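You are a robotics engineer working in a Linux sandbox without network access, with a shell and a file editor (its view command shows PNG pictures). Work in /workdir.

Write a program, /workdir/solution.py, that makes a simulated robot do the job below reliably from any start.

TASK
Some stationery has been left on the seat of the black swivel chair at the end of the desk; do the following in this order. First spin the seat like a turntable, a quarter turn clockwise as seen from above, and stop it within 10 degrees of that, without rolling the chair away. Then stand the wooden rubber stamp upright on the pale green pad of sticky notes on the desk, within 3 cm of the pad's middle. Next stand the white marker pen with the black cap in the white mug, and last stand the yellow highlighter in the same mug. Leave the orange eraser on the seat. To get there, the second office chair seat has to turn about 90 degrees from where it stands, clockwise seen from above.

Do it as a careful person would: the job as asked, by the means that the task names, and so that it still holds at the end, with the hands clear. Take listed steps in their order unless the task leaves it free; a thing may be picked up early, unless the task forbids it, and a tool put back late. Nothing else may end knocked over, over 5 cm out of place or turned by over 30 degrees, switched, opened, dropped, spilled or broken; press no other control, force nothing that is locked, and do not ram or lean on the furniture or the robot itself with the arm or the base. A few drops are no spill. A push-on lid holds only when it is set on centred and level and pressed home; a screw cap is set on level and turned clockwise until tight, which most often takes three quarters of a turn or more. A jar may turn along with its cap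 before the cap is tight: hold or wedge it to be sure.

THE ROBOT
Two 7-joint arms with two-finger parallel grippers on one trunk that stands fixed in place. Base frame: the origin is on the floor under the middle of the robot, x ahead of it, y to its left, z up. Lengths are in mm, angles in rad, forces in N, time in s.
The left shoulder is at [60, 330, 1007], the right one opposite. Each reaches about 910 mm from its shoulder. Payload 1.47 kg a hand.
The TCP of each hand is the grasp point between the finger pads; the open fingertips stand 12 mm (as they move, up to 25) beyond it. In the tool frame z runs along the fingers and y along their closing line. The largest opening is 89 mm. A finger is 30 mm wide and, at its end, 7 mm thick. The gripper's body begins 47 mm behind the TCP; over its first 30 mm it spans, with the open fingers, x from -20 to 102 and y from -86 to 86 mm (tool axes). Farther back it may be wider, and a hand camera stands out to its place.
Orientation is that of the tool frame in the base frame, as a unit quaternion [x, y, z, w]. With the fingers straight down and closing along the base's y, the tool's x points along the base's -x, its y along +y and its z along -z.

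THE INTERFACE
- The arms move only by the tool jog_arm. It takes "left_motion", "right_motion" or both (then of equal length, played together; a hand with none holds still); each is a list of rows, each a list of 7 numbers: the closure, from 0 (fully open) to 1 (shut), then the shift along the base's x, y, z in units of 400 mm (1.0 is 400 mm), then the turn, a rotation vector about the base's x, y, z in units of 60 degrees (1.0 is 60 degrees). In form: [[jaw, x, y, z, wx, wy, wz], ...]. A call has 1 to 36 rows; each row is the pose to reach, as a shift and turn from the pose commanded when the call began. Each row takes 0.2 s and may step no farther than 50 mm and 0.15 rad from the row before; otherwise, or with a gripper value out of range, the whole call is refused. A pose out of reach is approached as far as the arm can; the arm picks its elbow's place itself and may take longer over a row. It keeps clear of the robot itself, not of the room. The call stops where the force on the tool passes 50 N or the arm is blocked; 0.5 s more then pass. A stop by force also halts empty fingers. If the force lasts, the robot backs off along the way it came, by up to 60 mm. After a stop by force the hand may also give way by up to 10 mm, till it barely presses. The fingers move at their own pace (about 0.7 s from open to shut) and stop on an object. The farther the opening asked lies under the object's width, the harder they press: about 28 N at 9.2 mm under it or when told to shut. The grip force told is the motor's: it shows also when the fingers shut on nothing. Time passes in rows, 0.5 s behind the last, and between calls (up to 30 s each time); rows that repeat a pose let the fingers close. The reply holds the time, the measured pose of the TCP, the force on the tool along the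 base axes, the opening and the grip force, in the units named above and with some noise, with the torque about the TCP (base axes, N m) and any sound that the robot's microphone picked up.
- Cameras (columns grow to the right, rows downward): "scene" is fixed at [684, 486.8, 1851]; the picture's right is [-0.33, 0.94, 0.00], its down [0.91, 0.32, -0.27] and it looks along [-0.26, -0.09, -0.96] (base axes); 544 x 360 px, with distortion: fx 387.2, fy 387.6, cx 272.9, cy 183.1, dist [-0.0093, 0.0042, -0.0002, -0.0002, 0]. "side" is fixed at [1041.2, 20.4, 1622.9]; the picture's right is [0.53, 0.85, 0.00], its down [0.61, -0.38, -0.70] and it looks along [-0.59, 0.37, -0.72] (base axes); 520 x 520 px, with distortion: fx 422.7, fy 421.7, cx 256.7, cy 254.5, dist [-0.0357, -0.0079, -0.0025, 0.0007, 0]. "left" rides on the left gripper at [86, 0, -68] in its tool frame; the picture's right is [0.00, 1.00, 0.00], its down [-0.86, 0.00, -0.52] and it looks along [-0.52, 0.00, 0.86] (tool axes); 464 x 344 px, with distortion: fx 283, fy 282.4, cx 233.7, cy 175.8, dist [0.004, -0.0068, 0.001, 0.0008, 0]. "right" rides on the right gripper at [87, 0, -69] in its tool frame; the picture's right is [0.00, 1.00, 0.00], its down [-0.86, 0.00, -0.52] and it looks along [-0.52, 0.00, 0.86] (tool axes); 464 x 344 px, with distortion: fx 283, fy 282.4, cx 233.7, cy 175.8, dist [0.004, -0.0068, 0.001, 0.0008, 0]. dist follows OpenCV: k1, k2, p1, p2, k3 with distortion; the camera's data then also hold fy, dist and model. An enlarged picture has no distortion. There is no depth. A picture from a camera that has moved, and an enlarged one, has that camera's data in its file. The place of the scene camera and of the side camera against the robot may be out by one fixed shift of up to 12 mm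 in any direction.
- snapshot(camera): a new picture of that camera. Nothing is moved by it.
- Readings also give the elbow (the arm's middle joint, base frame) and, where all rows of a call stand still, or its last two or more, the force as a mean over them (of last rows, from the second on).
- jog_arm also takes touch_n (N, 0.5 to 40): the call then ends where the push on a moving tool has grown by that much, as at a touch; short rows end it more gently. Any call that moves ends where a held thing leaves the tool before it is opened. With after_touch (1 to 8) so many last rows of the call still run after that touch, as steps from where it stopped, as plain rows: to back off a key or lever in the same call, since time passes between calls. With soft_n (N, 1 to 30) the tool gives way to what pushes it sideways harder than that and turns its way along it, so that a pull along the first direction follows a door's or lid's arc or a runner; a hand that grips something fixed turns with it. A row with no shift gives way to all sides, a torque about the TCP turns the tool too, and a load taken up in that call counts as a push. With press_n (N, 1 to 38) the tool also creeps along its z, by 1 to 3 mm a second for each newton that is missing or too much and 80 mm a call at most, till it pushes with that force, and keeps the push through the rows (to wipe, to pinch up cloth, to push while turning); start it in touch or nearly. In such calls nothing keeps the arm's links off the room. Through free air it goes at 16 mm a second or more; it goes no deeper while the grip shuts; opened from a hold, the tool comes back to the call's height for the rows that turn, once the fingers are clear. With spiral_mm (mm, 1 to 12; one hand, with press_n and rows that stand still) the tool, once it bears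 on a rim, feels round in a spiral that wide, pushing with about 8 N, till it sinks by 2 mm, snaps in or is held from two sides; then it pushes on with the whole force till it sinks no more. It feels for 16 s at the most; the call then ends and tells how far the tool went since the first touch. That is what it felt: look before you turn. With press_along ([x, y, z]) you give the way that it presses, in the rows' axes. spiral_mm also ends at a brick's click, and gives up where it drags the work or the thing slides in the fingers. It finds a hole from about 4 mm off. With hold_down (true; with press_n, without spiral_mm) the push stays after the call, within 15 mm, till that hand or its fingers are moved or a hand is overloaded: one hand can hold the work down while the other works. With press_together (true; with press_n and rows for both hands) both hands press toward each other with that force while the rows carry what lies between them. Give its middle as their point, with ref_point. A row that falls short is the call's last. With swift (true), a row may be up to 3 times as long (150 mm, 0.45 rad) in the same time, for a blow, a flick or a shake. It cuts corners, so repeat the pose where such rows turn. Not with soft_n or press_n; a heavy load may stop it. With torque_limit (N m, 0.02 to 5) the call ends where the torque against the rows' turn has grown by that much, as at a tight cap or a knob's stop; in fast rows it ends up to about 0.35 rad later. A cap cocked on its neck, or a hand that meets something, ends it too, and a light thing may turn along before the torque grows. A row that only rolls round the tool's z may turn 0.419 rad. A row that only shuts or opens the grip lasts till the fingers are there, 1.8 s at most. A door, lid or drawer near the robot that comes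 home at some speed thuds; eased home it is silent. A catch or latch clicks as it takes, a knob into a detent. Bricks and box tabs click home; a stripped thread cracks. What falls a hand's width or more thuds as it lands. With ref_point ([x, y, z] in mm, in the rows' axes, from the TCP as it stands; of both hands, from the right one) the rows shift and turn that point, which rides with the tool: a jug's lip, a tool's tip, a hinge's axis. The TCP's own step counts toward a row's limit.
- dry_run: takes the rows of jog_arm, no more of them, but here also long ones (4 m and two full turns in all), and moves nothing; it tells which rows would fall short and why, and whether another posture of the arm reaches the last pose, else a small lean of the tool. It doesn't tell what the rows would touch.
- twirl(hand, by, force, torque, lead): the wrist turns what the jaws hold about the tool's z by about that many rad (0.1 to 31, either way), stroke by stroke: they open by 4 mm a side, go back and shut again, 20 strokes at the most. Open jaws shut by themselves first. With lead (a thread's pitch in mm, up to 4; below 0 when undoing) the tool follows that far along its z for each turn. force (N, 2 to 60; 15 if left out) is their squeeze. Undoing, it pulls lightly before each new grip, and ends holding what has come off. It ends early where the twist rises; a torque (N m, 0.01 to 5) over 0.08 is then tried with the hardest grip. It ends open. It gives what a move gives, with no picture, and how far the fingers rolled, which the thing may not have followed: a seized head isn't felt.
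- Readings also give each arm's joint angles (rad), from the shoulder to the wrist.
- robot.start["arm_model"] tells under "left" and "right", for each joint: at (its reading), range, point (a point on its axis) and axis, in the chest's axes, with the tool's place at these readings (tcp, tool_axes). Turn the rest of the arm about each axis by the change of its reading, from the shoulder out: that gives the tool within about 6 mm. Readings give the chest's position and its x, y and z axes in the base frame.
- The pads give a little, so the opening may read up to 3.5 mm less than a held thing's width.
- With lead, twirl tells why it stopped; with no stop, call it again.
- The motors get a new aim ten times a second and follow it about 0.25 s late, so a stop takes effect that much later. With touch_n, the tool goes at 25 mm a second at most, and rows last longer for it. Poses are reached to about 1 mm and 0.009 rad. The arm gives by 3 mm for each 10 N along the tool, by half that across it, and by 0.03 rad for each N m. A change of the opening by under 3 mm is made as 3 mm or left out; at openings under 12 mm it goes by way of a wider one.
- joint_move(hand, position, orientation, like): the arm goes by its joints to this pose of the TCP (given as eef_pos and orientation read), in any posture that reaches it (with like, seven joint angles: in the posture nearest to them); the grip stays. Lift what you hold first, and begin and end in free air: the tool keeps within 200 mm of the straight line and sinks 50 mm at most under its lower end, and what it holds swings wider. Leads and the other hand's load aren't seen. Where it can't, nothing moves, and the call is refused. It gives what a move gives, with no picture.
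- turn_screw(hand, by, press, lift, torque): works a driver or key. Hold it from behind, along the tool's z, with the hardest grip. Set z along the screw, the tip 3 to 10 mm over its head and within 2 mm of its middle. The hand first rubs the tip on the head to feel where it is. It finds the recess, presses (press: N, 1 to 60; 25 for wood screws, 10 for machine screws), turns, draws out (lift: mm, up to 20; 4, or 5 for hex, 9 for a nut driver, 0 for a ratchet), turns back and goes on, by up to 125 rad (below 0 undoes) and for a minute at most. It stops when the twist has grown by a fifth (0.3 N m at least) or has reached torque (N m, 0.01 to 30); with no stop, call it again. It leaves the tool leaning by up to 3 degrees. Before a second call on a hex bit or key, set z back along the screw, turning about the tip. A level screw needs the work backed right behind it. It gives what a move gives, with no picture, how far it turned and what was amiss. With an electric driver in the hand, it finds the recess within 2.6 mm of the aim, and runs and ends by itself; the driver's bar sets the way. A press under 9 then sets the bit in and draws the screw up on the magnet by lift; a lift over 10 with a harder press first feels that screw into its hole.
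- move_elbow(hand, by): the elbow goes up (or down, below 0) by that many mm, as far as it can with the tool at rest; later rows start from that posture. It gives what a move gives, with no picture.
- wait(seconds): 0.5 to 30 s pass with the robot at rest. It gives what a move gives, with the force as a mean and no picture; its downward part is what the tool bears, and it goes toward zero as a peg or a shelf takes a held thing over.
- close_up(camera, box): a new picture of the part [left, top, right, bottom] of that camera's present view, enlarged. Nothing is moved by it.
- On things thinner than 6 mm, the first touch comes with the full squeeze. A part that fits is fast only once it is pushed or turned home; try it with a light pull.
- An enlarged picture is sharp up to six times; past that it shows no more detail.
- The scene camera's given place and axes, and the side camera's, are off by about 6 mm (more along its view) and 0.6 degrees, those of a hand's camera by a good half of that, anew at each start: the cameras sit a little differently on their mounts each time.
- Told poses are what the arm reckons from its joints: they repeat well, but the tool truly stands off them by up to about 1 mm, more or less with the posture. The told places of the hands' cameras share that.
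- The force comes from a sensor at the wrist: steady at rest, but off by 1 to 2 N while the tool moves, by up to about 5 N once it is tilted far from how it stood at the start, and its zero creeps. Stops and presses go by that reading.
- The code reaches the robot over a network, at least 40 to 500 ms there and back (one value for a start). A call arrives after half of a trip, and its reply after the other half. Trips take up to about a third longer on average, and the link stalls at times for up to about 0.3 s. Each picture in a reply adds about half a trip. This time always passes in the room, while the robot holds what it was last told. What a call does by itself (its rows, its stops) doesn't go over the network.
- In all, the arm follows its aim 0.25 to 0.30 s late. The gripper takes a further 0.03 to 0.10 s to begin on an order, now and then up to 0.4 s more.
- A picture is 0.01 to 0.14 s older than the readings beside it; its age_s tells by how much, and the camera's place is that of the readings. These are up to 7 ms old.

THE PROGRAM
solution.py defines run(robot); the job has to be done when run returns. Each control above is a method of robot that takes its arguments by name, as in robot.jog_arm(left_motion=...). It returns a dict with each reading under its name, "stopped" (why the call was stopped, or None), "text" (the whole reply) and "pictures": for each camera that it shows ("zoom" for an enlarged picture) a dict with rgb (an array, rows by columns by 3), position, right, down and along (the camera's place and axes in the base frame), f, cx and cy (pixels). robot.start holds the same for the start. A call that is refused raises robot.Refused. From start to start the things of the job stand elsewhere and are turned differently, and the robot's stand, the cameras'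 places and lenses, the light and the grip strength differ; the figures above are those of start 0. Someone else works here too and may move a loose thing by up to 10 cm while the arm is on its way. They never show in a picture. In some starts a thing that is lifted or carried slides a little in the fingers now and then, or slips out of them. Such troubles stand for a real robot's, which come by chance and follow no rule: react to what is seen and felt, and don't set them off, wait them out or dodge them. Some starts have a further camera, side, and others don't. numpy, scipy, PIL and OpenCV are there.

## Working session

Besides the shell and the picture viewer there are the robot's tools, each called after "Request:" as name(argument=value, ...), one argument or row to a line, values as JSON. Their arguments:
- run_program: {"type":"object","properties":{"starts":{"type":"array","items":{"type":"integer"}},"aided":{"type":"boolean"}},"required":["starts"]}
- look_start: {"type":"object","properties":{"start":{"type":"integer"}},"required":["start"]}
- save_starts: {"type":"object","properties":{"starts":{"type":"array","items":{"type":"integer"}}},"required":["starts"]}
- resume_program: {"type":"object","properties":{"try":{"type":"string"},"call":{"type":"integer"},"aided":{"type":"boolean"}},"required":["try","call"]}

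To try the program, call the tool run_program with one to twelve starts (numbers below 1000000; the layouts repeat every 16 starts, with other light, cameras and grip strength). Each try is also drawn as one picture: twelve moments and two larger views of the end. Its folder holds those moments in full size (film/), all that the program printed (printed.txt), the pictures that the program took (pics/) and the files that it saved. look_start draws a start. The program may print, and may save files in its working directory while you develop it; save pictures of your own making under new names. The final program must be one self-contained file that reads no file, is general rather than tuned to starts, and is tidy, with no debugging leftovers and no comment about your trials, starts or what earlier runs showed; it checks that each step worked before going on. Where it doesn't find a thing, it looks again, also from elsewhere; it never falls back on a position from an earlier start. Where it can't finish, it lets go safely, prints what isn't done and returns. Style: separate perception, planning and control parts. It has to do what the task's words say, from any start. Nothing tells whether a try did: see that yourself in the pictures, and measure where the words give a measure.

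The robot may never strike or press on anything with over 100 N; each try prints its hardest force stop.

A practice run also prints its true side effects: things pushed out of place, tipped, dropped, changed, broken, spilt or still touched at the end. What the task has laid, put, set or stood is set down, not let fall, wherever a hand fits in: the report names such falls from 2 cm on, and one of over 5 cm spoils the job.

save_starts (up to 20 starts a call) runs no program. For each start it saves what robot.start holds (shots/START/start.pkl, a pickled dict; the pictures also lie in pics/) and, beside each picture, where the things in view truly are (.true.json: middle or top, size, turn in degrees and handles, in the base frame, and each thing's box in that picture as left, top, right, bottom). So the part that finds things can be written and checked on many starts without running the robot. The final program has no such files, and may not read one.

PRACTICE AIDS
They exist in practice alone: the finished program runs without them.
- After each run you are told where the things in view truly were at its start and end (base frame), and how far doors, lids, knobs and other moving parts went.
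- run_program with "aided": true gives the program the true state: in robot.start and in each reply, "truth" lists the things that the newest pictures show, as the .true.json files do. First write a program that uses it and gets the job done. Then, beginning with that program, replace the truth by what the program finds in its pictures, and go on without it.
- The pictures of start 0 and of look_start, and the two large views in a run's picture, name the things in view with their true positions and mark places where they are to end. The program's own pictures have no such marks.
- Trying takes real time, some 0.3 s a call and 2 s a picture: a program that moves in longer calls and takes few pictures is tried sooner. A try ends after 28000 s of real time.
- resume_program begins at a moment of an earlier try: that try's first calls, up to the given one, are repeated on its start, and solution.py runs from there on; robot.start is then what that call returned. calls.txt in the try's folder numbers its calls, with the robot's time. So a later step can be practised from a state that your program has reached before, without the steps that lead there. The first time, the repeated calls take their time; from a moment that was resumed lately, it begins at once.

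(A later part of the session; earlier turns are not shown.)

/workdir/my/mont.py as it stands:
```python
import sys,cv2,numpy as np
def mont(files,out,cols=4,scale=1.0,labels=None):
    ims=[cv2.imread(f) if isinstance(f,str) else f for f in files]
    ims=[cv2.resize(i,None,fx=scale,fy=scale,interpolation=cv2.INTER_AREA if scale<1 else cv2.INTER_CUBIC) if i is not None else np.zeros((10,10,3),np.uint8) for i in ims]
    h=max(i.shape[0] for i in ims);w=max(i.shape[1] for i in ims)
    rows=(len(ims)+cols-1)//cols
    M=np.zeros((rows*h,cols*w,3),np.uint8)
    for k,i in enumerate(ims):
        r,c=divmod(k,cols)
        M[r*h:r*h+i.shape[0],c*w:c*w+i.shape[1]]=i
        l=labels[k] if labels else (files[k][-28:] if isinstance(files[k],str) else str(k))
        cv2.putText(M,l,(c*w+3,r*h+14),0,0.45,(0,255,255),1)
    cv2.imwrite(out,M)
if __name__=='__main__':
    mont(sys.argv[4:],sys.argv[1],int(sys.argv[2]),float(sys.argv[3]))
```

View /workdir/my/m1.png

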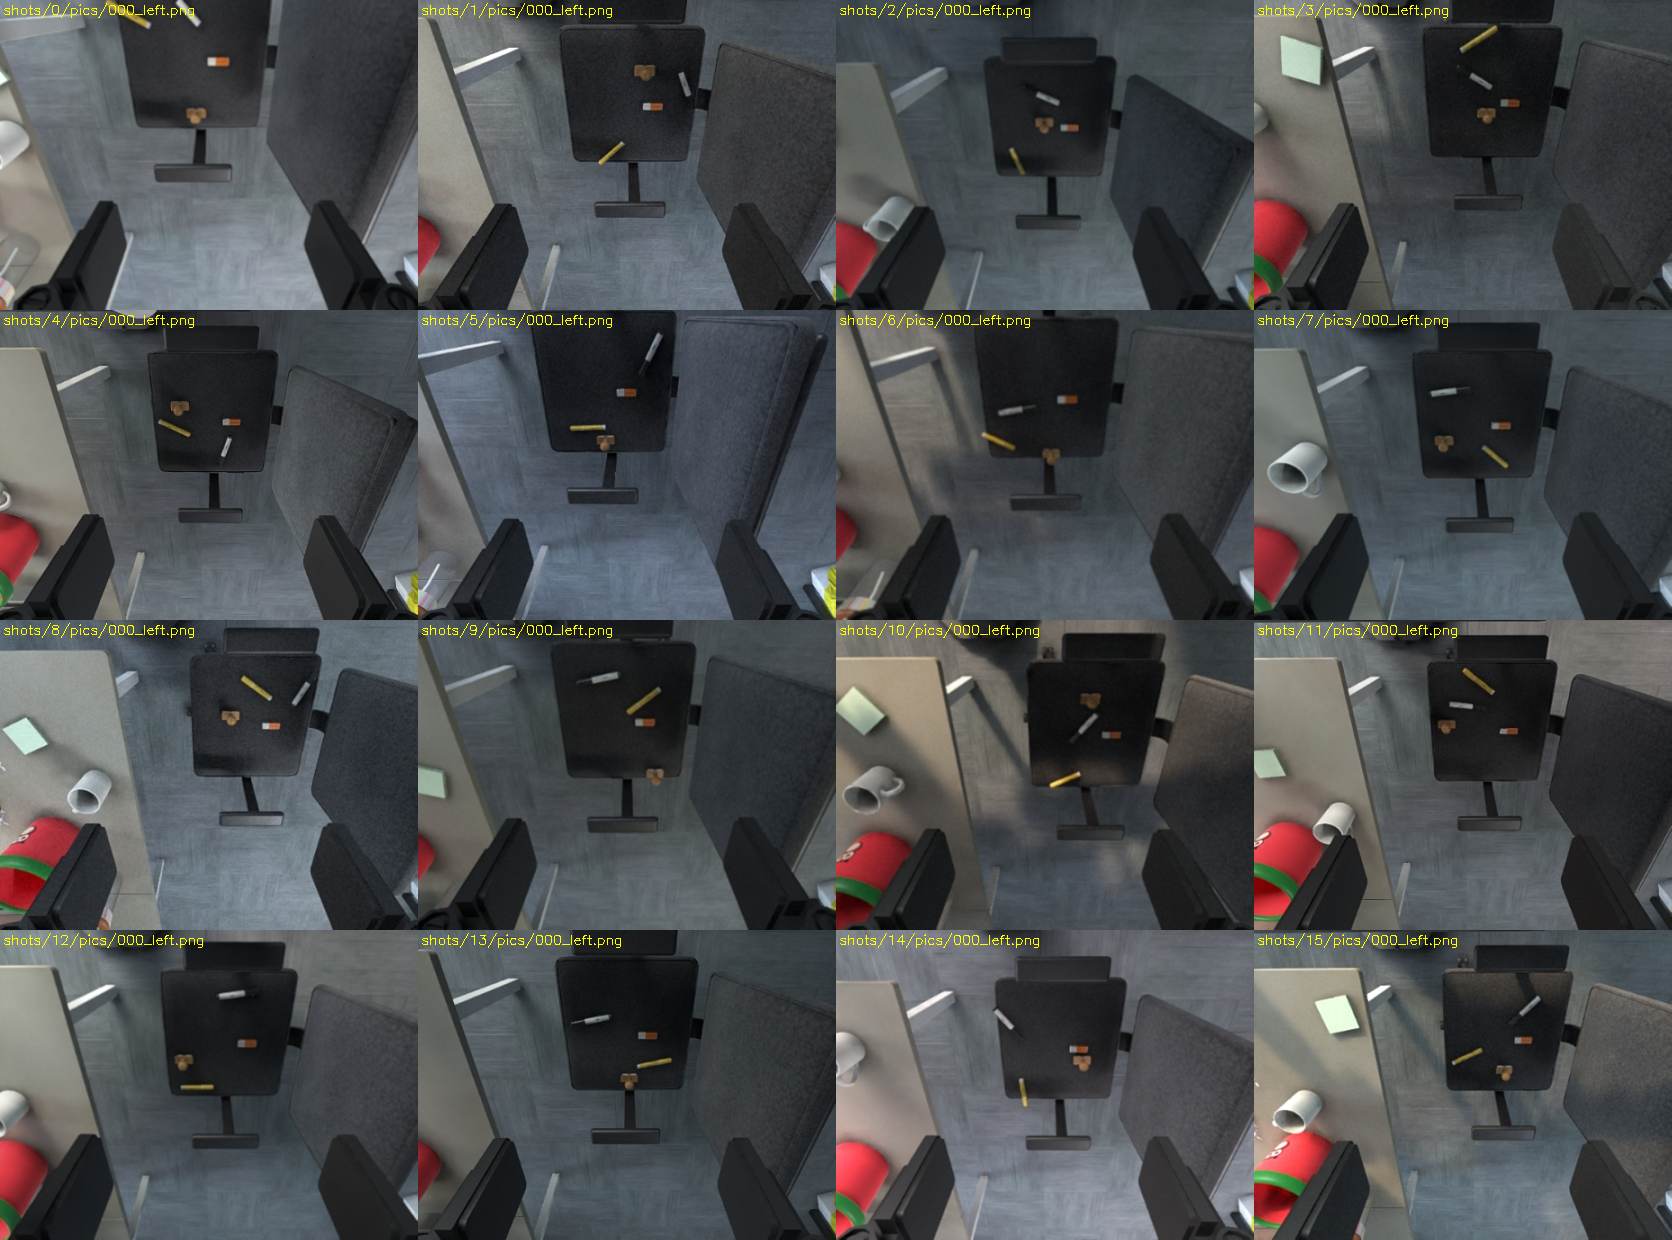

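View /workdir/my/m2.png

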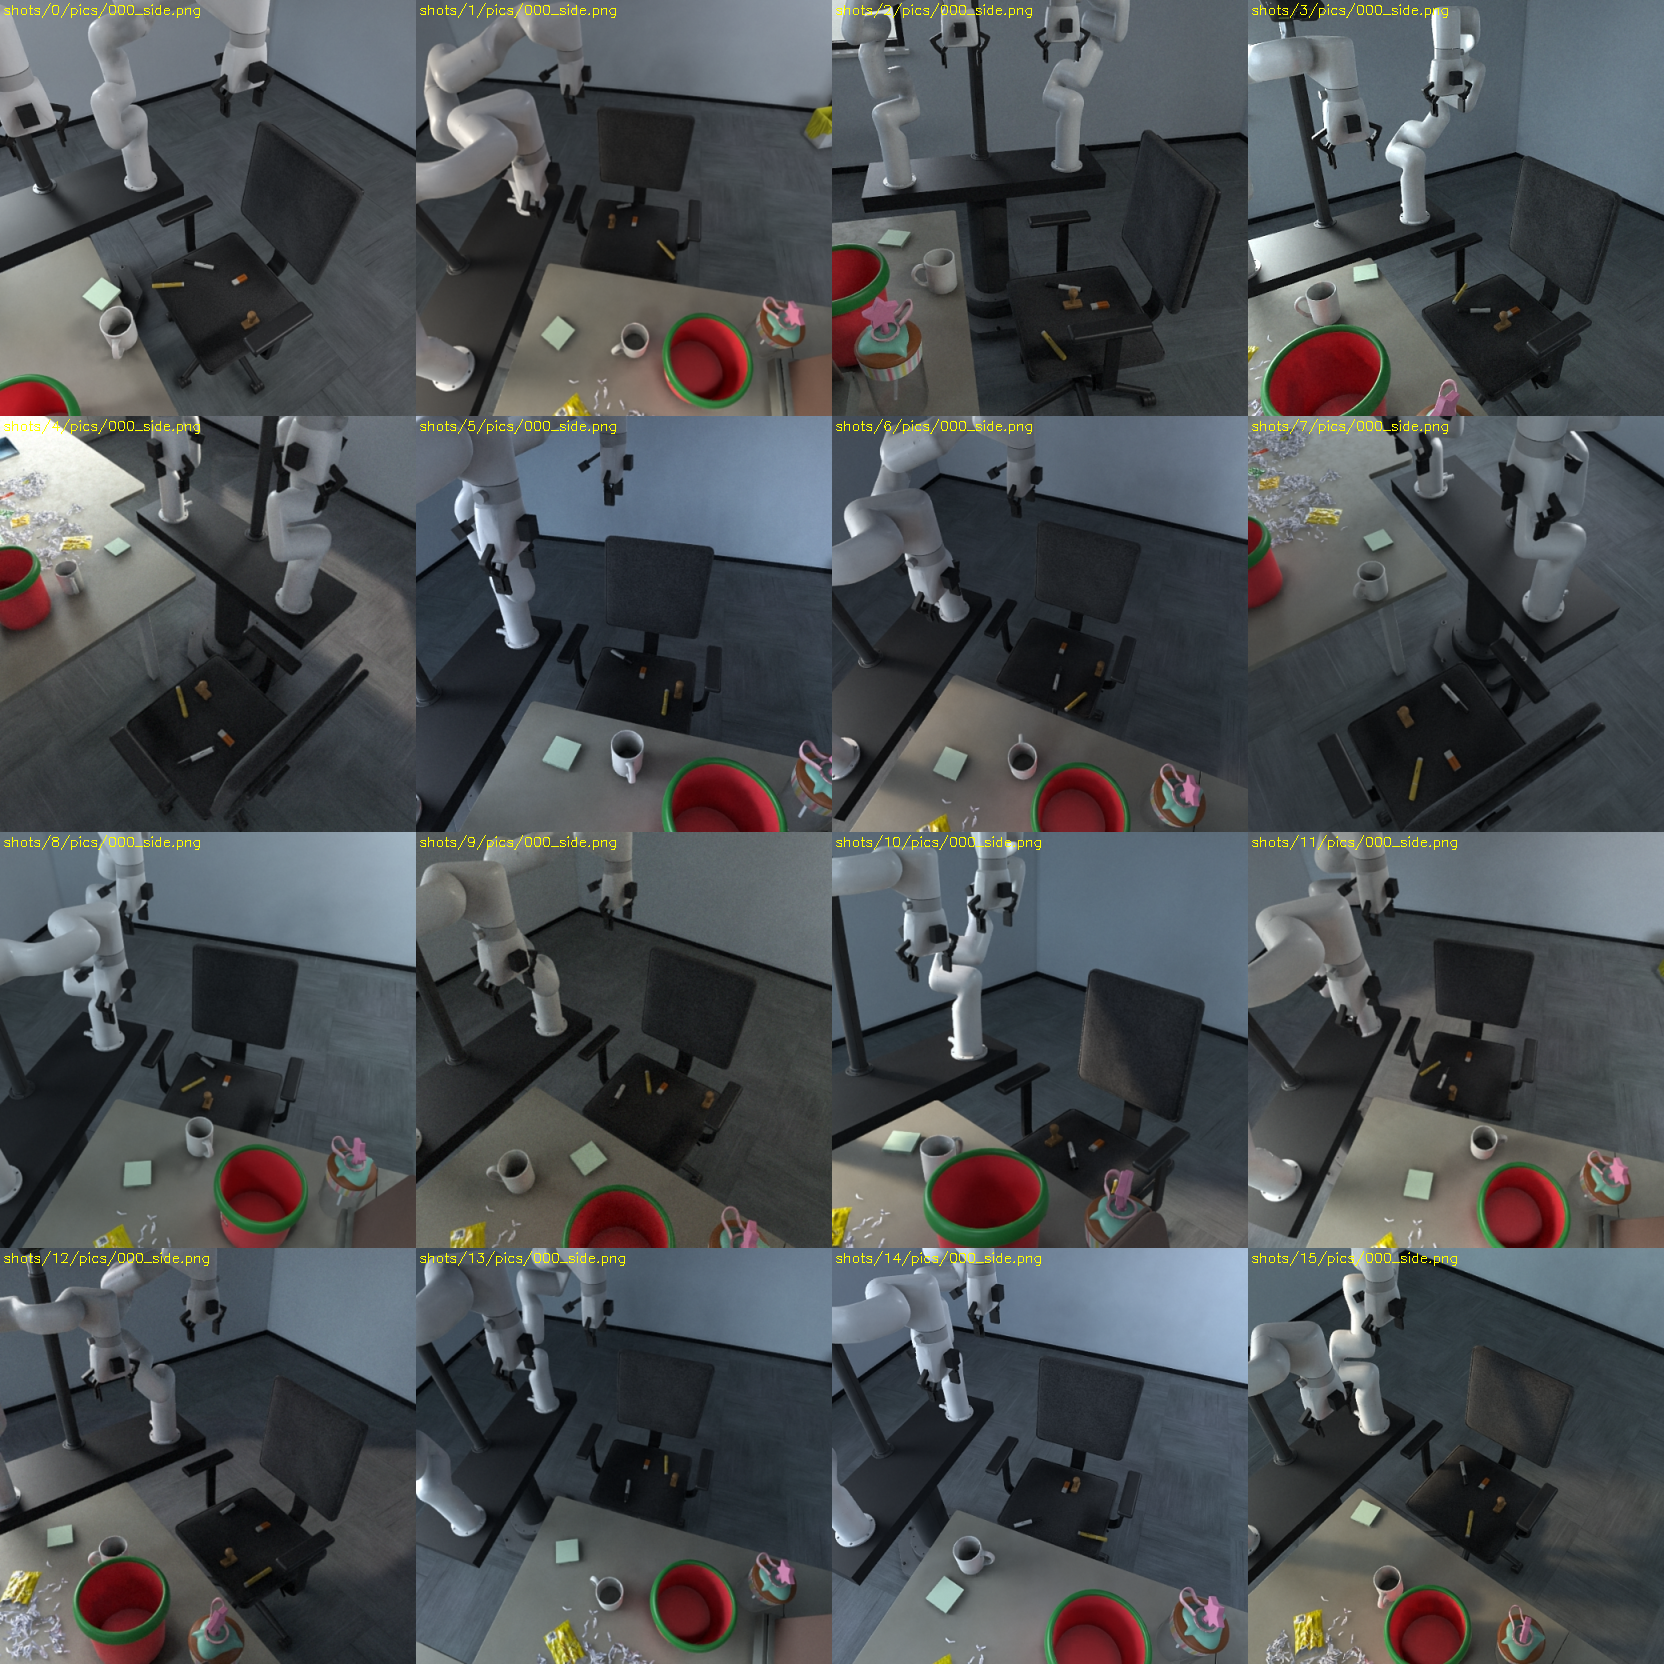

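View /workdir/my/m3.png

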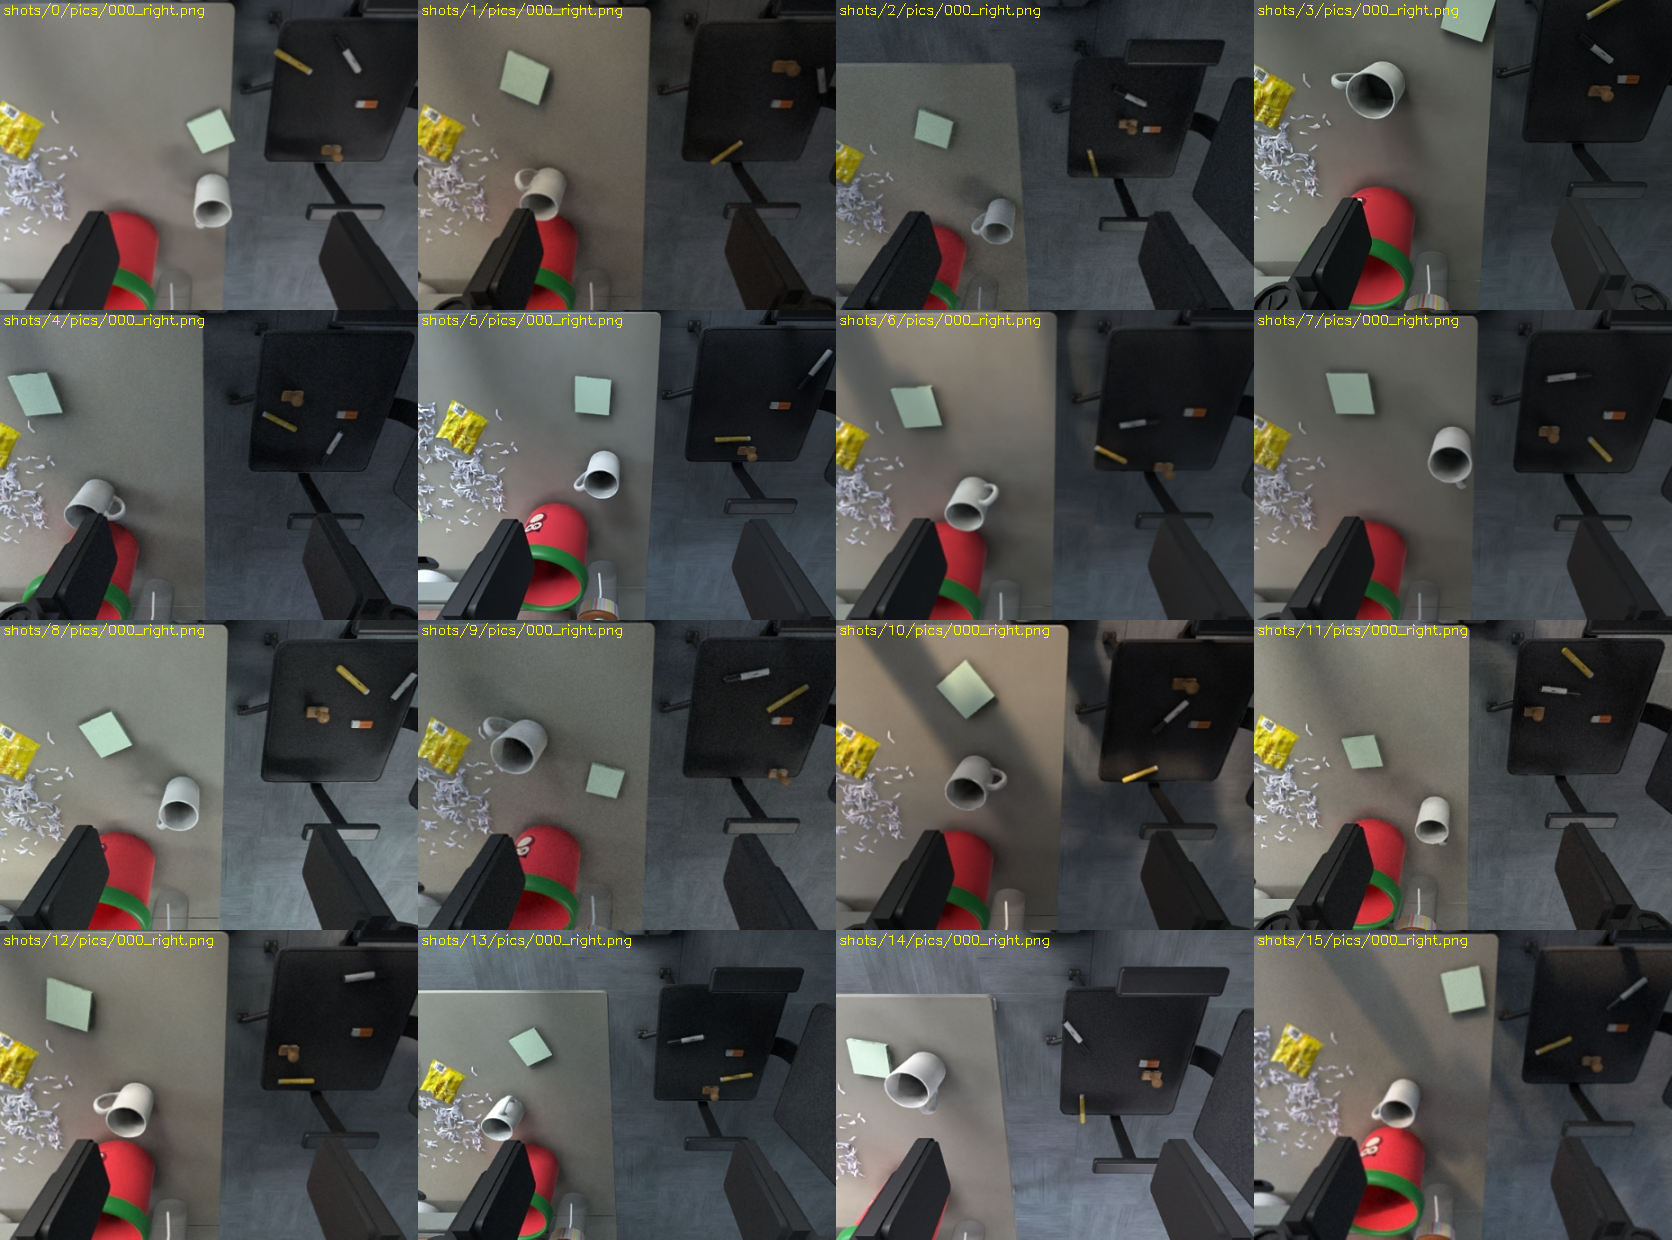

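```bash
cd /workdir; cat > solution.py <<'E'
import numpy as np, time, os, sys, pickle
from scipy.spatial.transform import Rotation as Rot
def run(robot):
    print(os.getcwd(), os.listdir('.'), sys.version, os.cpu_count())
    print([m for m in dir(robot) if not m.startswith('_')])
    t=time.time()
    r=robot.jog_arm(left_motion=[[0,0,-0.1*k/3,-0.1*k/3,0,0,0] for k in range(1,7)])
    print(time.time()-t, r.keys(), list(r['pictures'])); print(r['text'])
    t=time.time()
    r=robot.snapshot(camera='left'); print(time.time()-t, r.keys(), list(r['pictures'])); print(r['text'])
    t=time.time()
    r=robot.close_up(camera='left',box=[200,0,400,150]); print(time.time()-t, r.keys(), {k:{a:(b if a!='rgb' else b.shape) for a,b in v.items()} for k,v in r['pictures'].items()}); print(r['text'])
    r=robot.close_up(camera='side',box=[170,130,500,500]); print({k:{a:(b if a!='rgb' else b.shape) for a,b in v.items()} for k,v in r['pictures'].items()})
    r=robot.close_up(camera='scene',box=[180,120,450,360]); print({k:{a:(b if a!='rgb' else b.shape) for a,b in v.items()} for k,v in r['pictures'].items()})
    t=time.time()
    r=robot.dry_run(left_motion=[[0,0.5,0,-0.5,0,0,0],[0,1.2,0,-1,0,0,0]]); print(time.time()-t, r.keys()); print(r['text'])
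    r=robot.dry_run(left_motion=[[0,0.1,0,-0.1,0,0,0]]); print(r['text'])
    t=time.time()
    r=robot.wait(seconds=1); print(time.time()-t,r['text'])
    t=time.time()
    r=robot.joint_move(hand='left',position=[400,400,900],orientation=[0,1,0,0]); print(time.time()-t,r['text'])
    r=robot.jog_arm(left_motion=[[0.5,0,0,0,0,0,0]]); print(r['text'])
    r=robot.jog_arm(left_motion=[[0.8,0,0,0,0,0,0]]); print(r['text'])
    r=robot.jog_arm(left_motion=[[1,0,0,0,0,0,0]]); print(r['text'])
    r=robot.snapshot(camera='left')
E
```

```text
(no output)
```

Request:
run_program(
  starts=[0],
  aided=true,
)

```text
start 0: the program ran to its end; ended at 10 s after 13 calls; force stops 0; side effects: none; picture: runs/002_start0/film.png
truly, at the start (base frame, mm): second office chair seat middle [500.0, 550.0, 591.0], turned to 90.0 degrees (shut 0.0, open 90.0); rubber stamp middle [663.0, 439.0, 505.0], turned -90.0 degrees; sticky notes middle [463.0, 28.0, 755.0], turned 25.0 degrees; marker pen middle [356.0, 414.0, 475.0], turned -136.0 degrees; mug middle [626.0, 23.0, 797.0], turned -27.0 degrees; highlighter middle [375.0, 262.0, 474.0], turned -118.0 degrees
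truly, at the end (base frame, mm): second office chair seat middle [500.0, 550.0, 591.0], turned to 90.0 degrees (shut 0.0, open 90.0); rubber stamp middle [663.0, 439.0, 505.0], turned -90.0 degrees; sticky notes middle [463.0, 28.0, 755.0], turned 25.0 degrees; marker pen middle [356.0, 414.0, 475.0], turned -136.0 degrees; mug middle [626.0, 23.0, 797.0], turned -27.0 degrees; highlighter middle [375.0, 262.0, 474.0], turned -118.0 degrees
truly, parts that move: second office chair seat turns from 0 (shut) to 90 (open) degrees: 90 at the start, 90 to 90 on the way, 90 at the end
.6
left_eef_pos: [400.4, 399.7, 900.0]
left_orientation: [-0.001, 1.0, 0.001, 0.0]
left_force: [0.0, 0.1, -0.2]
left_mean force: [0.26, 0.04, -0.18]
left_wrist_torque: [-0.01, -0.01, -0.01]
left_opening: 44.9
left_grasp_force: 0.1
left_joint angles: [-1.299, -0.642, 1.031, 2.538, 0.627, 1.065, 2.435]
left_elbow: [62.0, 169.9, 1258.0]
right_eef_pos: [318.6, 31.3, 1176.9]
right_orientation: [0.0, 1.0, 0.0, 0.0]
right_force: [0.4, 0.3, 0.0]
right_mean force: [0.33, 0.22, 0.1]
right_wrist_torque: [-0.04, 0.06, 0.0]
right_opening: 88.8
right_grasp_force: 0.0
right_joint angles: [0.864, -0.045, 0.082, 1.485, 0.003, 1.702, -2.196]
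right_elbow: [82.1, -297.9, 1301.9]
left joints allow a turn about the tool's z of: [5.934, -0.873]
chest position: [0.2, -0.0, 1007.0]
chest axes: [[1.0, 0.0, 0.0], [0.0, 1.0, 0.0], [0.0, 0.0, 1.0]]
time: 8.7
left_eef_pos: [400.4, 399.8, 900.0]
left_orientation: [-0.001, 1.0, 0.001, 0.0]
left_force: [0.3, 0.0, -0.2]
left_mean force: [0.11, 0.05, -0.2]
left_wrist_torque: [0.0, 0.03, -0.01]
left_opening: 17.9
left_grasp_force: 0.1
left_joint angles: [-1.3, -0.642, 1.031, 2.538, 0.627, 1.065, 2.435]
left_elbow: [62.0, 169.9, 1258.0]
right_eef_pos: [318.6, 31.3, 1176.9]
right_orientation: [0.0, 1.0, 0.0, 0.0]
right_force: [0.2, 0.1, 0.1]
right_mean force: [0.33, 0.21, 0.1]
right_wrist_torque: [-0.01, 0.04, 0.0]
right_opening: 88.8
right_grasp_force: 0.1
right_joint angles: [0.864, -0.045, 0.082, 1.485, 0.003, 1.702, -2.196]
right_elbow: [82.1, -297.9, 1301.9]
left joints allow a turn about the tool's z of: [5.934, -0.873]
chest position: [0.2, -0.0, 1007.0]
chest axes: [[1.0, 0.0, 0.0], [0.0, 1.0, 0.0], [0.0, 0.0, 1.0]]
time: 9.8
left_eef_pos: [400.4, 399.8, 900.0]
left_orientation: [-0.001, 1.0, 0.001, 0.0]
left_force: [0.2, 0.0, -0.2]
left_mean force: [0.11, 0.04, -0.18]
left_wrist_torque: [0.0, 0.01, -0.01]
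left_opening: 0.0
left_grasp_force: 22.6
left_joint angles: [-1.3, -0.642, 1.031, 2.538, 0.627, 1.065, 2.435]
left_elbow: [62.0, 169.9, 1258.0]
right_eef_pos: [318.6, 31.3, 1176.9]
right_orientation: [0.0, 1.0, 0.0, 0.0]
right_force: [0.4, 0.4, 0.0]
right_mean force: [0.35, 0.18, 0.11]
right_wrist_torque: [-0.06, 0.06, 0.0]
right_opening: 88.8
right_grasp_force: 0.0
right_joint angles: [0.864, -0.045, 0.082, 1.485, 0.003, 1.702, -2.196]
right_elbow: [82.1, -297.9, 1301.9]
left joints allow a turn about the tool's z of: [5.934, -0.873]
chest position: [0.2, -0.0, 1007.0]
chest axes: [[1.0, 0.0, 0.0], [0.0, 1.0, 0.0], [0.0, 0.0, 1.0]]
```

```bash
cd /workdir; ls -R runs/002_start0 | head -60; cat runs/002_start0/calls.txt; grep -v -E "^(right_|chest|left_(force|wrist|grasp|elbow|opening|orient|mean))" runs/002_start0/printed.txt | cut -c1-900 | head -70
```

```text
runs/002_start0:
calls.txt
film
film.png
pics
printed.txt
solution.py

runs/002_start0/film:
00_0s.png
01_0s.png
02_0s.png
03_6s.png
04_6s.png
05_6s.png
06_6s.png
07_6s.png
08_6s.png
09_10s.png
10_10s.png
11_10s.png

runs/002_start0/pics:
000_left.json
000_left.png
000_right.json
000_right.png
000_scene.json
000_scene.png
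000_side.json
000_side.png
002_left.json
002_left.png
003_zoom.json
003_zoom.png
004_zoom.json
004_zoom.png
005_zoom.json
005_zoom.png
014_left.json
014_left.png
1 1.8 s jog_arm
2 2.0 s snapshot
3 2.2 s close_up
4 2.4 s close_up
5 2.7 s close_up
6 2.9 s dry_run
7 3.0 s dry_run
8 4.7 s wait
9 6.4 s joint_move
10 7.6 s jog_arm
11 8.7 s jog_arm
12 9.8 s jog_arm
13 9.9 s snapshot
/workdir/runs/002_start0 ['.link', 'solution.py', 'printed.txt', 'pics'] 3.13.15 (main, Aug  5 2026, 12:25:43) [GCC 15.3.0] 2
['Refused', 'start']
1.546276569366455 dict_keys(['stopped', 'text', 'time', 'left_eef_pos', 'left_orientation', 'left_force', 'left_wrist_torque', 'left_opening', 'left_grasp_force', 'left_joint angles', 'left_elbow', 'right_eef_pos', 'right_orientation', 'right_force', 'right_wrist_torque', 'right_opening', 'right_grasp_force', 'right_joint angles', 'right_elbow', "left joints allow a turn about the tool's z of", 'chest position', 'chest axes', 'truth', 'pictures']) []
time: 1.8
left_eef_pos: [444.9, 408.8, 1121.1]
left_joint angles: [-0.545, -0.284, 0.283, 1.88, 0.077, 1.538, 2.864]
left joints allow a turn about the tool's z of: [6.109, -0.175]
0.46338558197021484 dict_keys(['stopped', 'text', 'taken', 'truth', 'pictures']) ['left']
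taken
0.44614267349243164 dict_keys(['stopped', 'text', '2.31 times; it has an f, cx and cy of its own', 'truth', 'pictures']) {'zoom': {'position': array([ 358.2,  409.5, 1190.8]), 'right': array([1.8e-03, 1.0e+00, 4.0e-04]), 'down': array([ 0.8566, -0.0017,  0.5161]), 'along': array([ 5.161e-01, -6.000e-04, -8.566e-01]), 'f': 653.5, 'cx': 79.0, 'cy': 407.6, 'age_s': 0.053, 'rgb': (348, 464, 3)}}
2.31 times; it has an f, cx and cy of its own
{'zoom': {'position': array([1041.2,   20.4, 1622.9]), 'right': array([0.5253, 0.8509, 0.    ]), 'down': array([ 0.6088, -0.3759, -0.6986]), 'along': array([-0.5944,  0.367 , -0.7155]), 'f': 576.8, 'cx': 149.0, 'cy': 172.0, 'age_s': 0.078, 'rgb': (520, 520, 3)}}
{'zoom': {'position': array([ 684. ,  486.8, 1851. ]), 'right': array([-0.3316,  0.9434,  0.    ]), 'down': array([ 0.9073,  0.3189, -0.274 ]), 'along': array([-0.2585, -0.0908, -0.9617]), 'f': 577.0, 'cx': 208.8, 'cy': 94.0, 'age_s': 0.073, 'rgb': (358, 544, 3)}}
0.4643676280975342 dict_keys(['stopped', 'text', 'left hand would fall short', 'truth', 'pictures'])
left hand would fall short: row 2 (row 2: joint 7 at its end (1 is at the shoulder); short by 182.0 mm and 0.0 rad; no clear posture reaches the last pose from here)
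every row is in reach
1.1944429874420166 time: 4.7
left_eef_pos: [444.8, 409.2, 1121.4]
left_joint angles: [-0.545, -0.284, 0.281, 1.878, 0.077, 1.539, 2.862]
1.40775465965271 time: 6.4
left_eef_pos: [399.9, 400.6, 899.7]
left_joint angles: [-1.302, -0.641, 1.031, 2.538, 0.627, 1.065, 2.433]
time: 7.6
left_eef_pos: [400.4, 399.7, 900.0]
left_joint angles: [-1.299, -0.642, 1.031, 2.538, 0.627, 1.065, 2.435]
left joints allow a turn about the tool's z of: [5.934, -0.873]
time: 8.7
left_eef_pos: [400.4, 399.8, 900.0]
left_joint angles: [-1.3, -0.642, 1.031, 2.538, 0.627, 1.065, 2.435]
left joints allow a turn about the tool's z of: [5.934, -0.873]
time: 9.8
left_eef_pos: [400.4, 399.8, 900.0]
left_joint angles: [-1.3, -0.642, 1.031, 2.538, 0.627, 1.065, 2.435]
left joints allow a turn about the tool's z of: [5.934, -0.873]
```

```bash
cd /workdir; python3 my/mont.py my/m1.png 3 1 runs/002_start0/pics/{002_left,003_zoom,014_left,004_zoom,005_zoom}.png runs/002_start0/film/11_10s.png
```

```text
(no output)
```

View /workdir/my/m1.png

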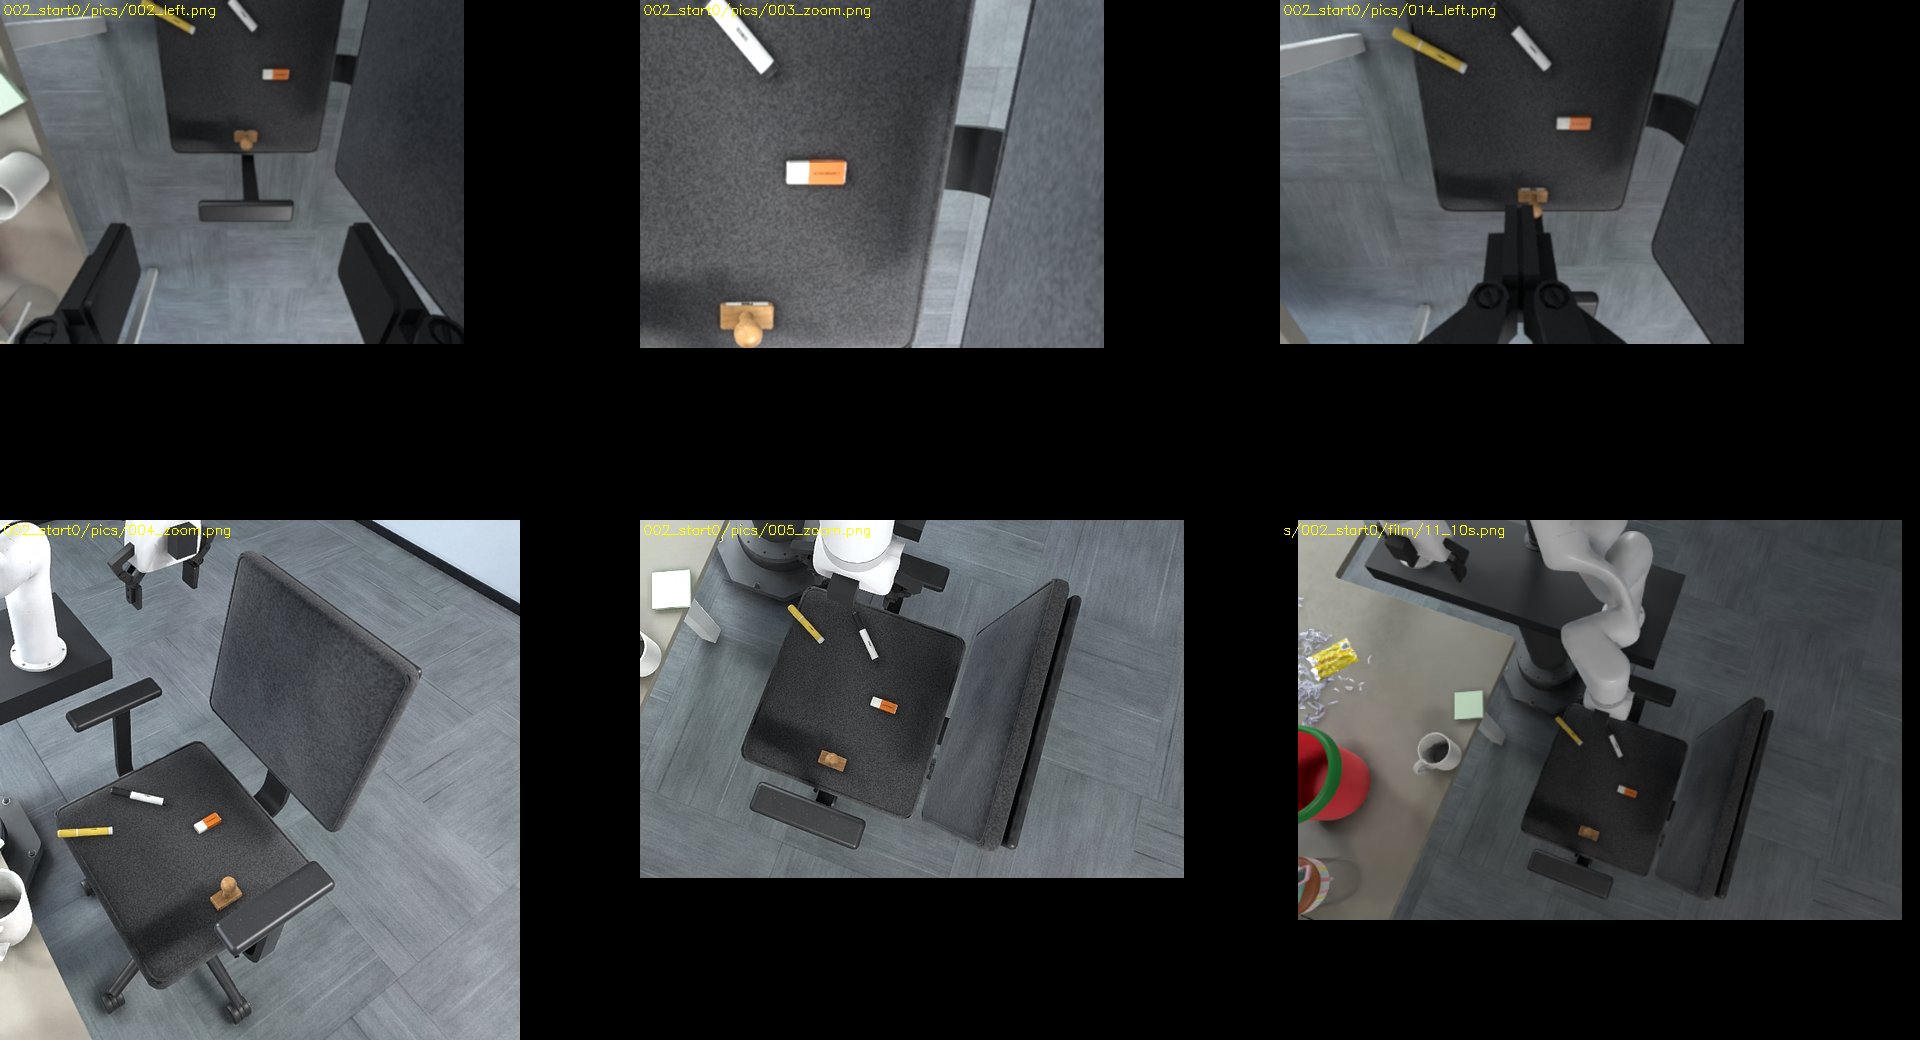

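```bash
mkdir -p /workdir/dev; cd /workdir/dev; cat > base.py <<'E'
import numpy as np, cv2, json, pickle
from scipy.spatial.transform import Rotation as Rot
UP=np.array([0,0,1.])
def unit(v):
    v=np.asarray(v,float); return v/np.linalg.norm(v,axis=-1,keepdims=True)
def rz(a): return Rot.from_rotvec([0,0,a]).as_matrix()
def frame(z,xhint):
    z=unit(z); x=unit(np.asarray(xhint,float)-np.dot(xhint,z)*z); return np.column_stack([x,np.cross(z,x),z])
DOWN=np.diag([-1.,1,-1])
class View:
    def __init__(s,p):
        s.rgb=np.asarray(p['rgb']); s.pos=np.array(p['position'],float)
        s.R=np.array([p['right'],p['down'],p['along']],float)
        s.K=np.array([[p['f'],0,p['cx']],[0,p.get('fy',p['f']),p['cy']],[0,0,1.]])
        if p.get('dist') is not None and np.any(p['dist']):
            s.rgb=cv2.undistort(s.rgb,s.K,np.array(p['dist'],float))
    def project(s,P):
        c=(np.asarray(P,float)-s.pos)@s.R.T
        return c[...,:2]/c[...,2:]*[s.K[0,0],s.K[1,1]]+s.K[:2,2]
    def rays(s,uv):
        uv=np.asarray(uv,float); n=(uv-s.K[:2,2])/[s.K[0,0],s.K[1,1]]
        return unit(np.concatenate([n,np.ones(n.shape[:-1]+(1,))],-1)@s.R)
    def on_plane(s,uv,z):
        d=s.rays(uv); return s.pos+d*((z-s.pos[2])/d[...,2:])
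def load(path):
    p=json.load(open(path[:-4]+'.json')); p['rgb']=cv2.imread(path)[...,::-1].copy(); return View(p)
def skew(a): return np.array([[0,-a[2],a[1]],[a[2],0,-a[0]],[-a[1],a[0],0]])
class Kin:
    def __init__(s,start,side):
        m=start['arm_model'][side]; C=np.array(start['chest axes']).T; c=np.array(start['chest position'])
        s.q0=np.array(m['at']); s.lim=np.array(m['range']); s.P=np.array(m['point'])@C.T+c; s.A=unit(np.array(m['axis'])@C.T)
        s.p0=C@np.array(m['tcp'])+c; s.R0=Rot.from_matrix(C@np.array(m['tool_axes']).T).as_matrix()
        s.K=np.array([skew(a) for a in s.A]); s.K2=s.K@s.K
    def fk(s,q):
        q=np.atleast_2d(q); n=len(q); d=q-s.q0
        R=np.tile(np.eye(3),(n,1,1)); t=np.zeros((n,3)); P=np.empty((n,7,3)); A=np.empty((n,7,3))
        for j in range(7):
            P[:,j]=R@s.P[j]+t; A[:,j]=R@s.A[j]
            R=R@(np.eye(3)+np.sin(d[:,j])[:,None,None]*s.K[j]+(1-np.cos(d[:,j]))[:,None,None]*s.K2[j])
            t=P[:,j]-R@s.P[j]
        return R@s.p0+t,R@s.R0,P,A
    def ik(s,p,R,q,iters=60,margin=0.05):
        q=np.array(np.atleast_2d(q),float)
        for i in range(iters):
            pc,Rc,P,A=s.fk(q)
            e=np.concatenate([(p-pc)/300,Rot.from_matrix(R@Rc.transpose(0,2,1)).as_rotvec()],1)
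            if np.abs(e).max()<1e-4: break
            J=np.concatenate([np.cross(A,pc[:,None]-P)/300,A],2).transpose(0,2,1)
            dq=(J.transpose(0,2,1)@np.linalg.solve(J@J.transpose(0,2,1)+1e-3*np.eye(6),e[...,None]))[...,0]
            dq*=np.minimum(1,0.4/(np.abs(dq).max(1,keepdims=True)+1e-9))
            q=np.clip(q+dq,s.lim[:,0]+margin,s.lim[:,1]-margin)
        return q,np.abs(e).max(1)<3e-3
class Arm:
    def __init__(s,robot,side):
        s.robot=robot; s.side=side; s.closure=0; s.update(robot.start); s.kin=Kin(robot.start,side)
    def update(s,r):
        k=s.side+'_'; s.r=r
        s.p=np.array(r[k+'eef_pos']); s.R=Rot.from_quat(r[k+'orientation']).as_matrix(); s.q=np.array(r[k+'joint angles'])
        s.f=np.array(r.get(k+'mean force',r[k+'force'])); s.opening=r[k+'opening']; s.grip=r[k+'grasp_force']
    def rows(s,poses):
        return [[s.closure,*((p-s.p)/400),*(Rot.from_matrix(R@s.R.T).as_rotvec()/(np.pi/3))] for p,R in poses]
    def play(s,poses,**kw):
        for i in range(0,len(poses),36):
            r=s.robot.jog_arm(**{s.side+'_motion':np.array(s.rows(poses[i:i+36])).tolist()},**kw); s.update(r)
            if r['stopped']: print('stopped',r['stopped']); break
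        return r
    def line(s,p,R=None,step=40,astep=0.12):
        p=np.array(p,float); R=s.R if R is None else R
        w=Rot.from_matrix(R@s.R.T).as_rotvec()
        n=int(max(1,np.ceil(np.linalg.norm(p-s.p)/step),np.ceil(np.linalg.norm(w)/astep)))
        return [(s.p+(p-s.p)*k/n,Rot.from_rotvec(w*k/n).as_matrix()@s.R) for k in range(1,n+1)]
    def move(s,p,R=None,step=40,astep=0.12,**kw):
        L=s.line(p,R,step,astep); res=None
        while L:
            res=s.play(L[:18],**kw); L=L[18:]
            if res['stopped']: break
        return res
    def jaw(s,opening):
        s.closure=float(np.clip(1-opening/89,0,1)); return s.play([(s.p,s.R)])
    def show(s,tag=''):
        print(tag,'t',s.r['time'],'p',s.p,'q',s.q,'f',s.f,'tq',s.r[s.side+'_wrist_torque'],'open',s.opening,s.grip,s.r['stopped'])
def zoom_on(robot,cam,P,half_mm):
    v=View(robot.snapshot(camera=cam)['pictures'][cam]); u=v.project(P); h=half_mm*v.K[0,0]/np.linalg.norm(np.array(P)-v.pos)
    H,W=v.rgb.shape[:2]
    box=[max(0,u[0]-h),max(0,u[1]-h*.75),min(W,u[0]+h),min(H,u[1]+h*.75)]
    return robot.close_up(camera=cam,box=[int(b) for b in box])
E
cat > t1.py <<'E'
from base import *
np.set_printoptions(precision=2,suppress=True,linewidth=200)
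d=pickle.load(open('../shots/0/start.pkl','rb'))
k=Kin(d,'left')
for q in ([-0.545, -0.284, 0.283, 1.88, 0.077, 1.538, 2.864],[-1.3, -0.642, 1.031, 2.538, 0.627, 1.065, 2.435],[0]*7,[0,0,0,3.14,0,0,0]):
    p,R,P,A=k.fk(q); print(p,R[0].ravel()); print(P[0]); 
print(A)
for s in range(16):
    d2=pickle.load(open(f'../shots/{s}/start.pkl','rb'))
    print(s,k.fk(d2['left_joint angles'])[0][0]-d2['left_eef_pos'])
E
python3 t1.py
```

```text
[[ 445.02  408.74 1120.26]] [-1.  0. -0.  0.  1.  0.  0.  0. -1.]
[[  60.27  329.99 1007.  ]
 [  60.27  329.99 1007.  ]
 [ -10.    287.4  1288.26]
 [  39.    299.98 1302.38]
 [ 372.76  387.95 1367.31]
 [ 372.76  387.95 1367.31]
 [ 445.54  408.67 1270.06]]
[[400.   399.69 899.8 ]] [-1. -0. -0. -0.  1.  0.  0.  0. -1.]
[[  60.27  329.99 1007.  ]
 [  60.27  329.99 1007.  ]
 [  13.28  160.89 1241.64]
 [  62.47  169.69 1257.81]
 [ 342.53  350.13 1146.63]
 [ 342.53  350.13 1146.63]
 [ 400.1   399.65 1049.6 ]]
[[ -40.73  330.07 1889.39]] [-1. -0.  0.  0. -1.  0.  0.  0.  1.]
[[  60.27  329.99 1007.  ]
 [  60.27  329.99 1007.  ]
 [  60.2   329.97 1300.02]
 [ 112.72  330.   1300.  ]
 [  35.24  329.99 1642.57]
 [  35.24  329.99 1642.57]
 [ -40.72  330.05 1739.59]]
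[[267.12 330.01 710.86]] [ 1. -0.  0. -0. -1.  0.  0. -0. -1.]
[[  60.27  329.99 1007.  ]
 [  60.27  329.99 1007.  ]
 [  60.2   329.97 1300.02]
 [ 112.72  330.   1300.  ]
 [ 190.75  329.96  957.56]
 [ 190.75  329.96  957.56]
 [ 266.86  329.98  860.66]]
[[[ 0.  0. -1.]
  [ 0.  1.  0.]
  [ 0. -0. -1.]
  [ 0.  1.  0.]
  [-0. -0.  1.]
  [ 0.  1.  0.]
  [-0. -0.  1.]]]
0 [ 0.5  -1.01  0.18]
1 [ 0.19  0.15 -0.25]
2 [0.14 0.08 0.03]
3 [ 0.2  -0.13  0.05]
4 [ 0.72 -0.78 -0.16]
5 [ 0.69 -0.25  0.51]
6 [ 0.43 -0.37  0.32]
7 [ 0.08 -0.31 -0.11]
8 [0.39 0.08 0.3 ]
9 [ 0.33 -0.37 -0.5 ]
10 [-0.12 -0.01 -0.32]
11 [0.06 0.15 0.02]
12 [-0.14  0.03 -0.09]
13 [ 0.29  0.33 -0.72]
14 [ 0.04 -0.27  0.61]
15 [ 0.29 -0.34  0.24]
```

```bash
cd /workdir; cat > dev/x1.py <<'E'
def look_from(arm,P,dist,elev,head):
    # camera at dist from P, tool tilted
    d=np.array([np.cos(head)*np.cos(elev),np.sin(head)*np.cos(elev),-np.sin(elev)])
    h=np.array([np.cos(head),np.sin(head),0]); t=np.pi/2-elev-np.radians(31)
    z=np.sin(t)*h-np.cos(t)*UP; x=-np.cos(t)*h-np.sin(t)*UP
    R=frame(z,x); return np.array(P)-d*dist-R@[86,0,-68],R
def run(robot):
    L=Arm(robot,'left'); Rr=Arm(robot,'right')
    n=[0]
    for box in ([180,120,330,270],[280,120,450,270],[180,230,330,360],[280,230,450,360]): robot.close_up(camera='scene',box=box)
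    for box in ([180,220,290,330],[290,140,470,320],[270,340,420,490],[170,280,330,440]): robot.close_up(camera='side',box=box)
    # right hand looks at the left hand
    L.move([450,350,1100]); L.show('L')
    p,R=look_from(Rr,[450,350,1180],480,0.0,np.pi/2)
    q,ok=Rr.kin.ik(p,R,Rr.q); print(p,ok,q)
    z=np.array([0,1.,0]); 
    # camera looking along +y, level
    a=np.radians(31); R=frame([0,np.cos(a),np.sin(a)],[0,-np.sin(a),np.cos(a)]); p=np.array([450,-170,1230.])-R@[86,0,-68]
    r=robot.joint_move(hand='right',position=p.tolist(),orientation=Rot.from_matrix(R).as_quat().tolist()); Rr.update(r); Rr.show('R')
    robot.snapshot(camera='right'); zoom_on(robot,'right',[450,350,1200],200)
    L.move(L.p,rz(np.pi/2)@DOWN); L.show('L')
    for o in (89,45,18,0):
        L.jaw(o); zoom_on(robot,'right',[450,350,1170],150)
    L.jaw(89)
    L.move(L.p,DOWN)
    r=robot.joint_move(hand='right',position=[400,-100,1100],orientation=[0,1,0,0]); Rr.update(r)
    zoom_on(robot,'right',[626,23,800],90); zoom_on(robot,'right',[463,28,760],90)
    L.move([480,420,760]); L.show('L')
    robot.snapshot(camera='left')
    zoom_on(robot,'left',[663,439,505],70)
    L.move([420,370,800]); L.show('L')
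    L.move([440,370,900]); L.show('L')
    zoom_on(robot,'left',[356,414,475],100); zoom_on(robot,'left',[375,262,474],100)
    # touch the seat
    L.move([500,350,700]); L.jaw(0); L.move([500,350,520]); L.show('above')
    L.move([500,350,470],step=5,touch_n=4); L.show('touch closed'); 
    L.move([500,350,520]); L.jaw(45); L.move([500,350,470],step=5,touch_n=4); L.show('touch 45'); 
    L.move([500,350,520]); L.jaw(89); L.move([500,350,460],step=5,touch_n=4); L.show('touch open'); 
    L.move([500,350,800])
E
cat dev/base.py dev/x1.py > solution.py
```

```text
(no output)
```

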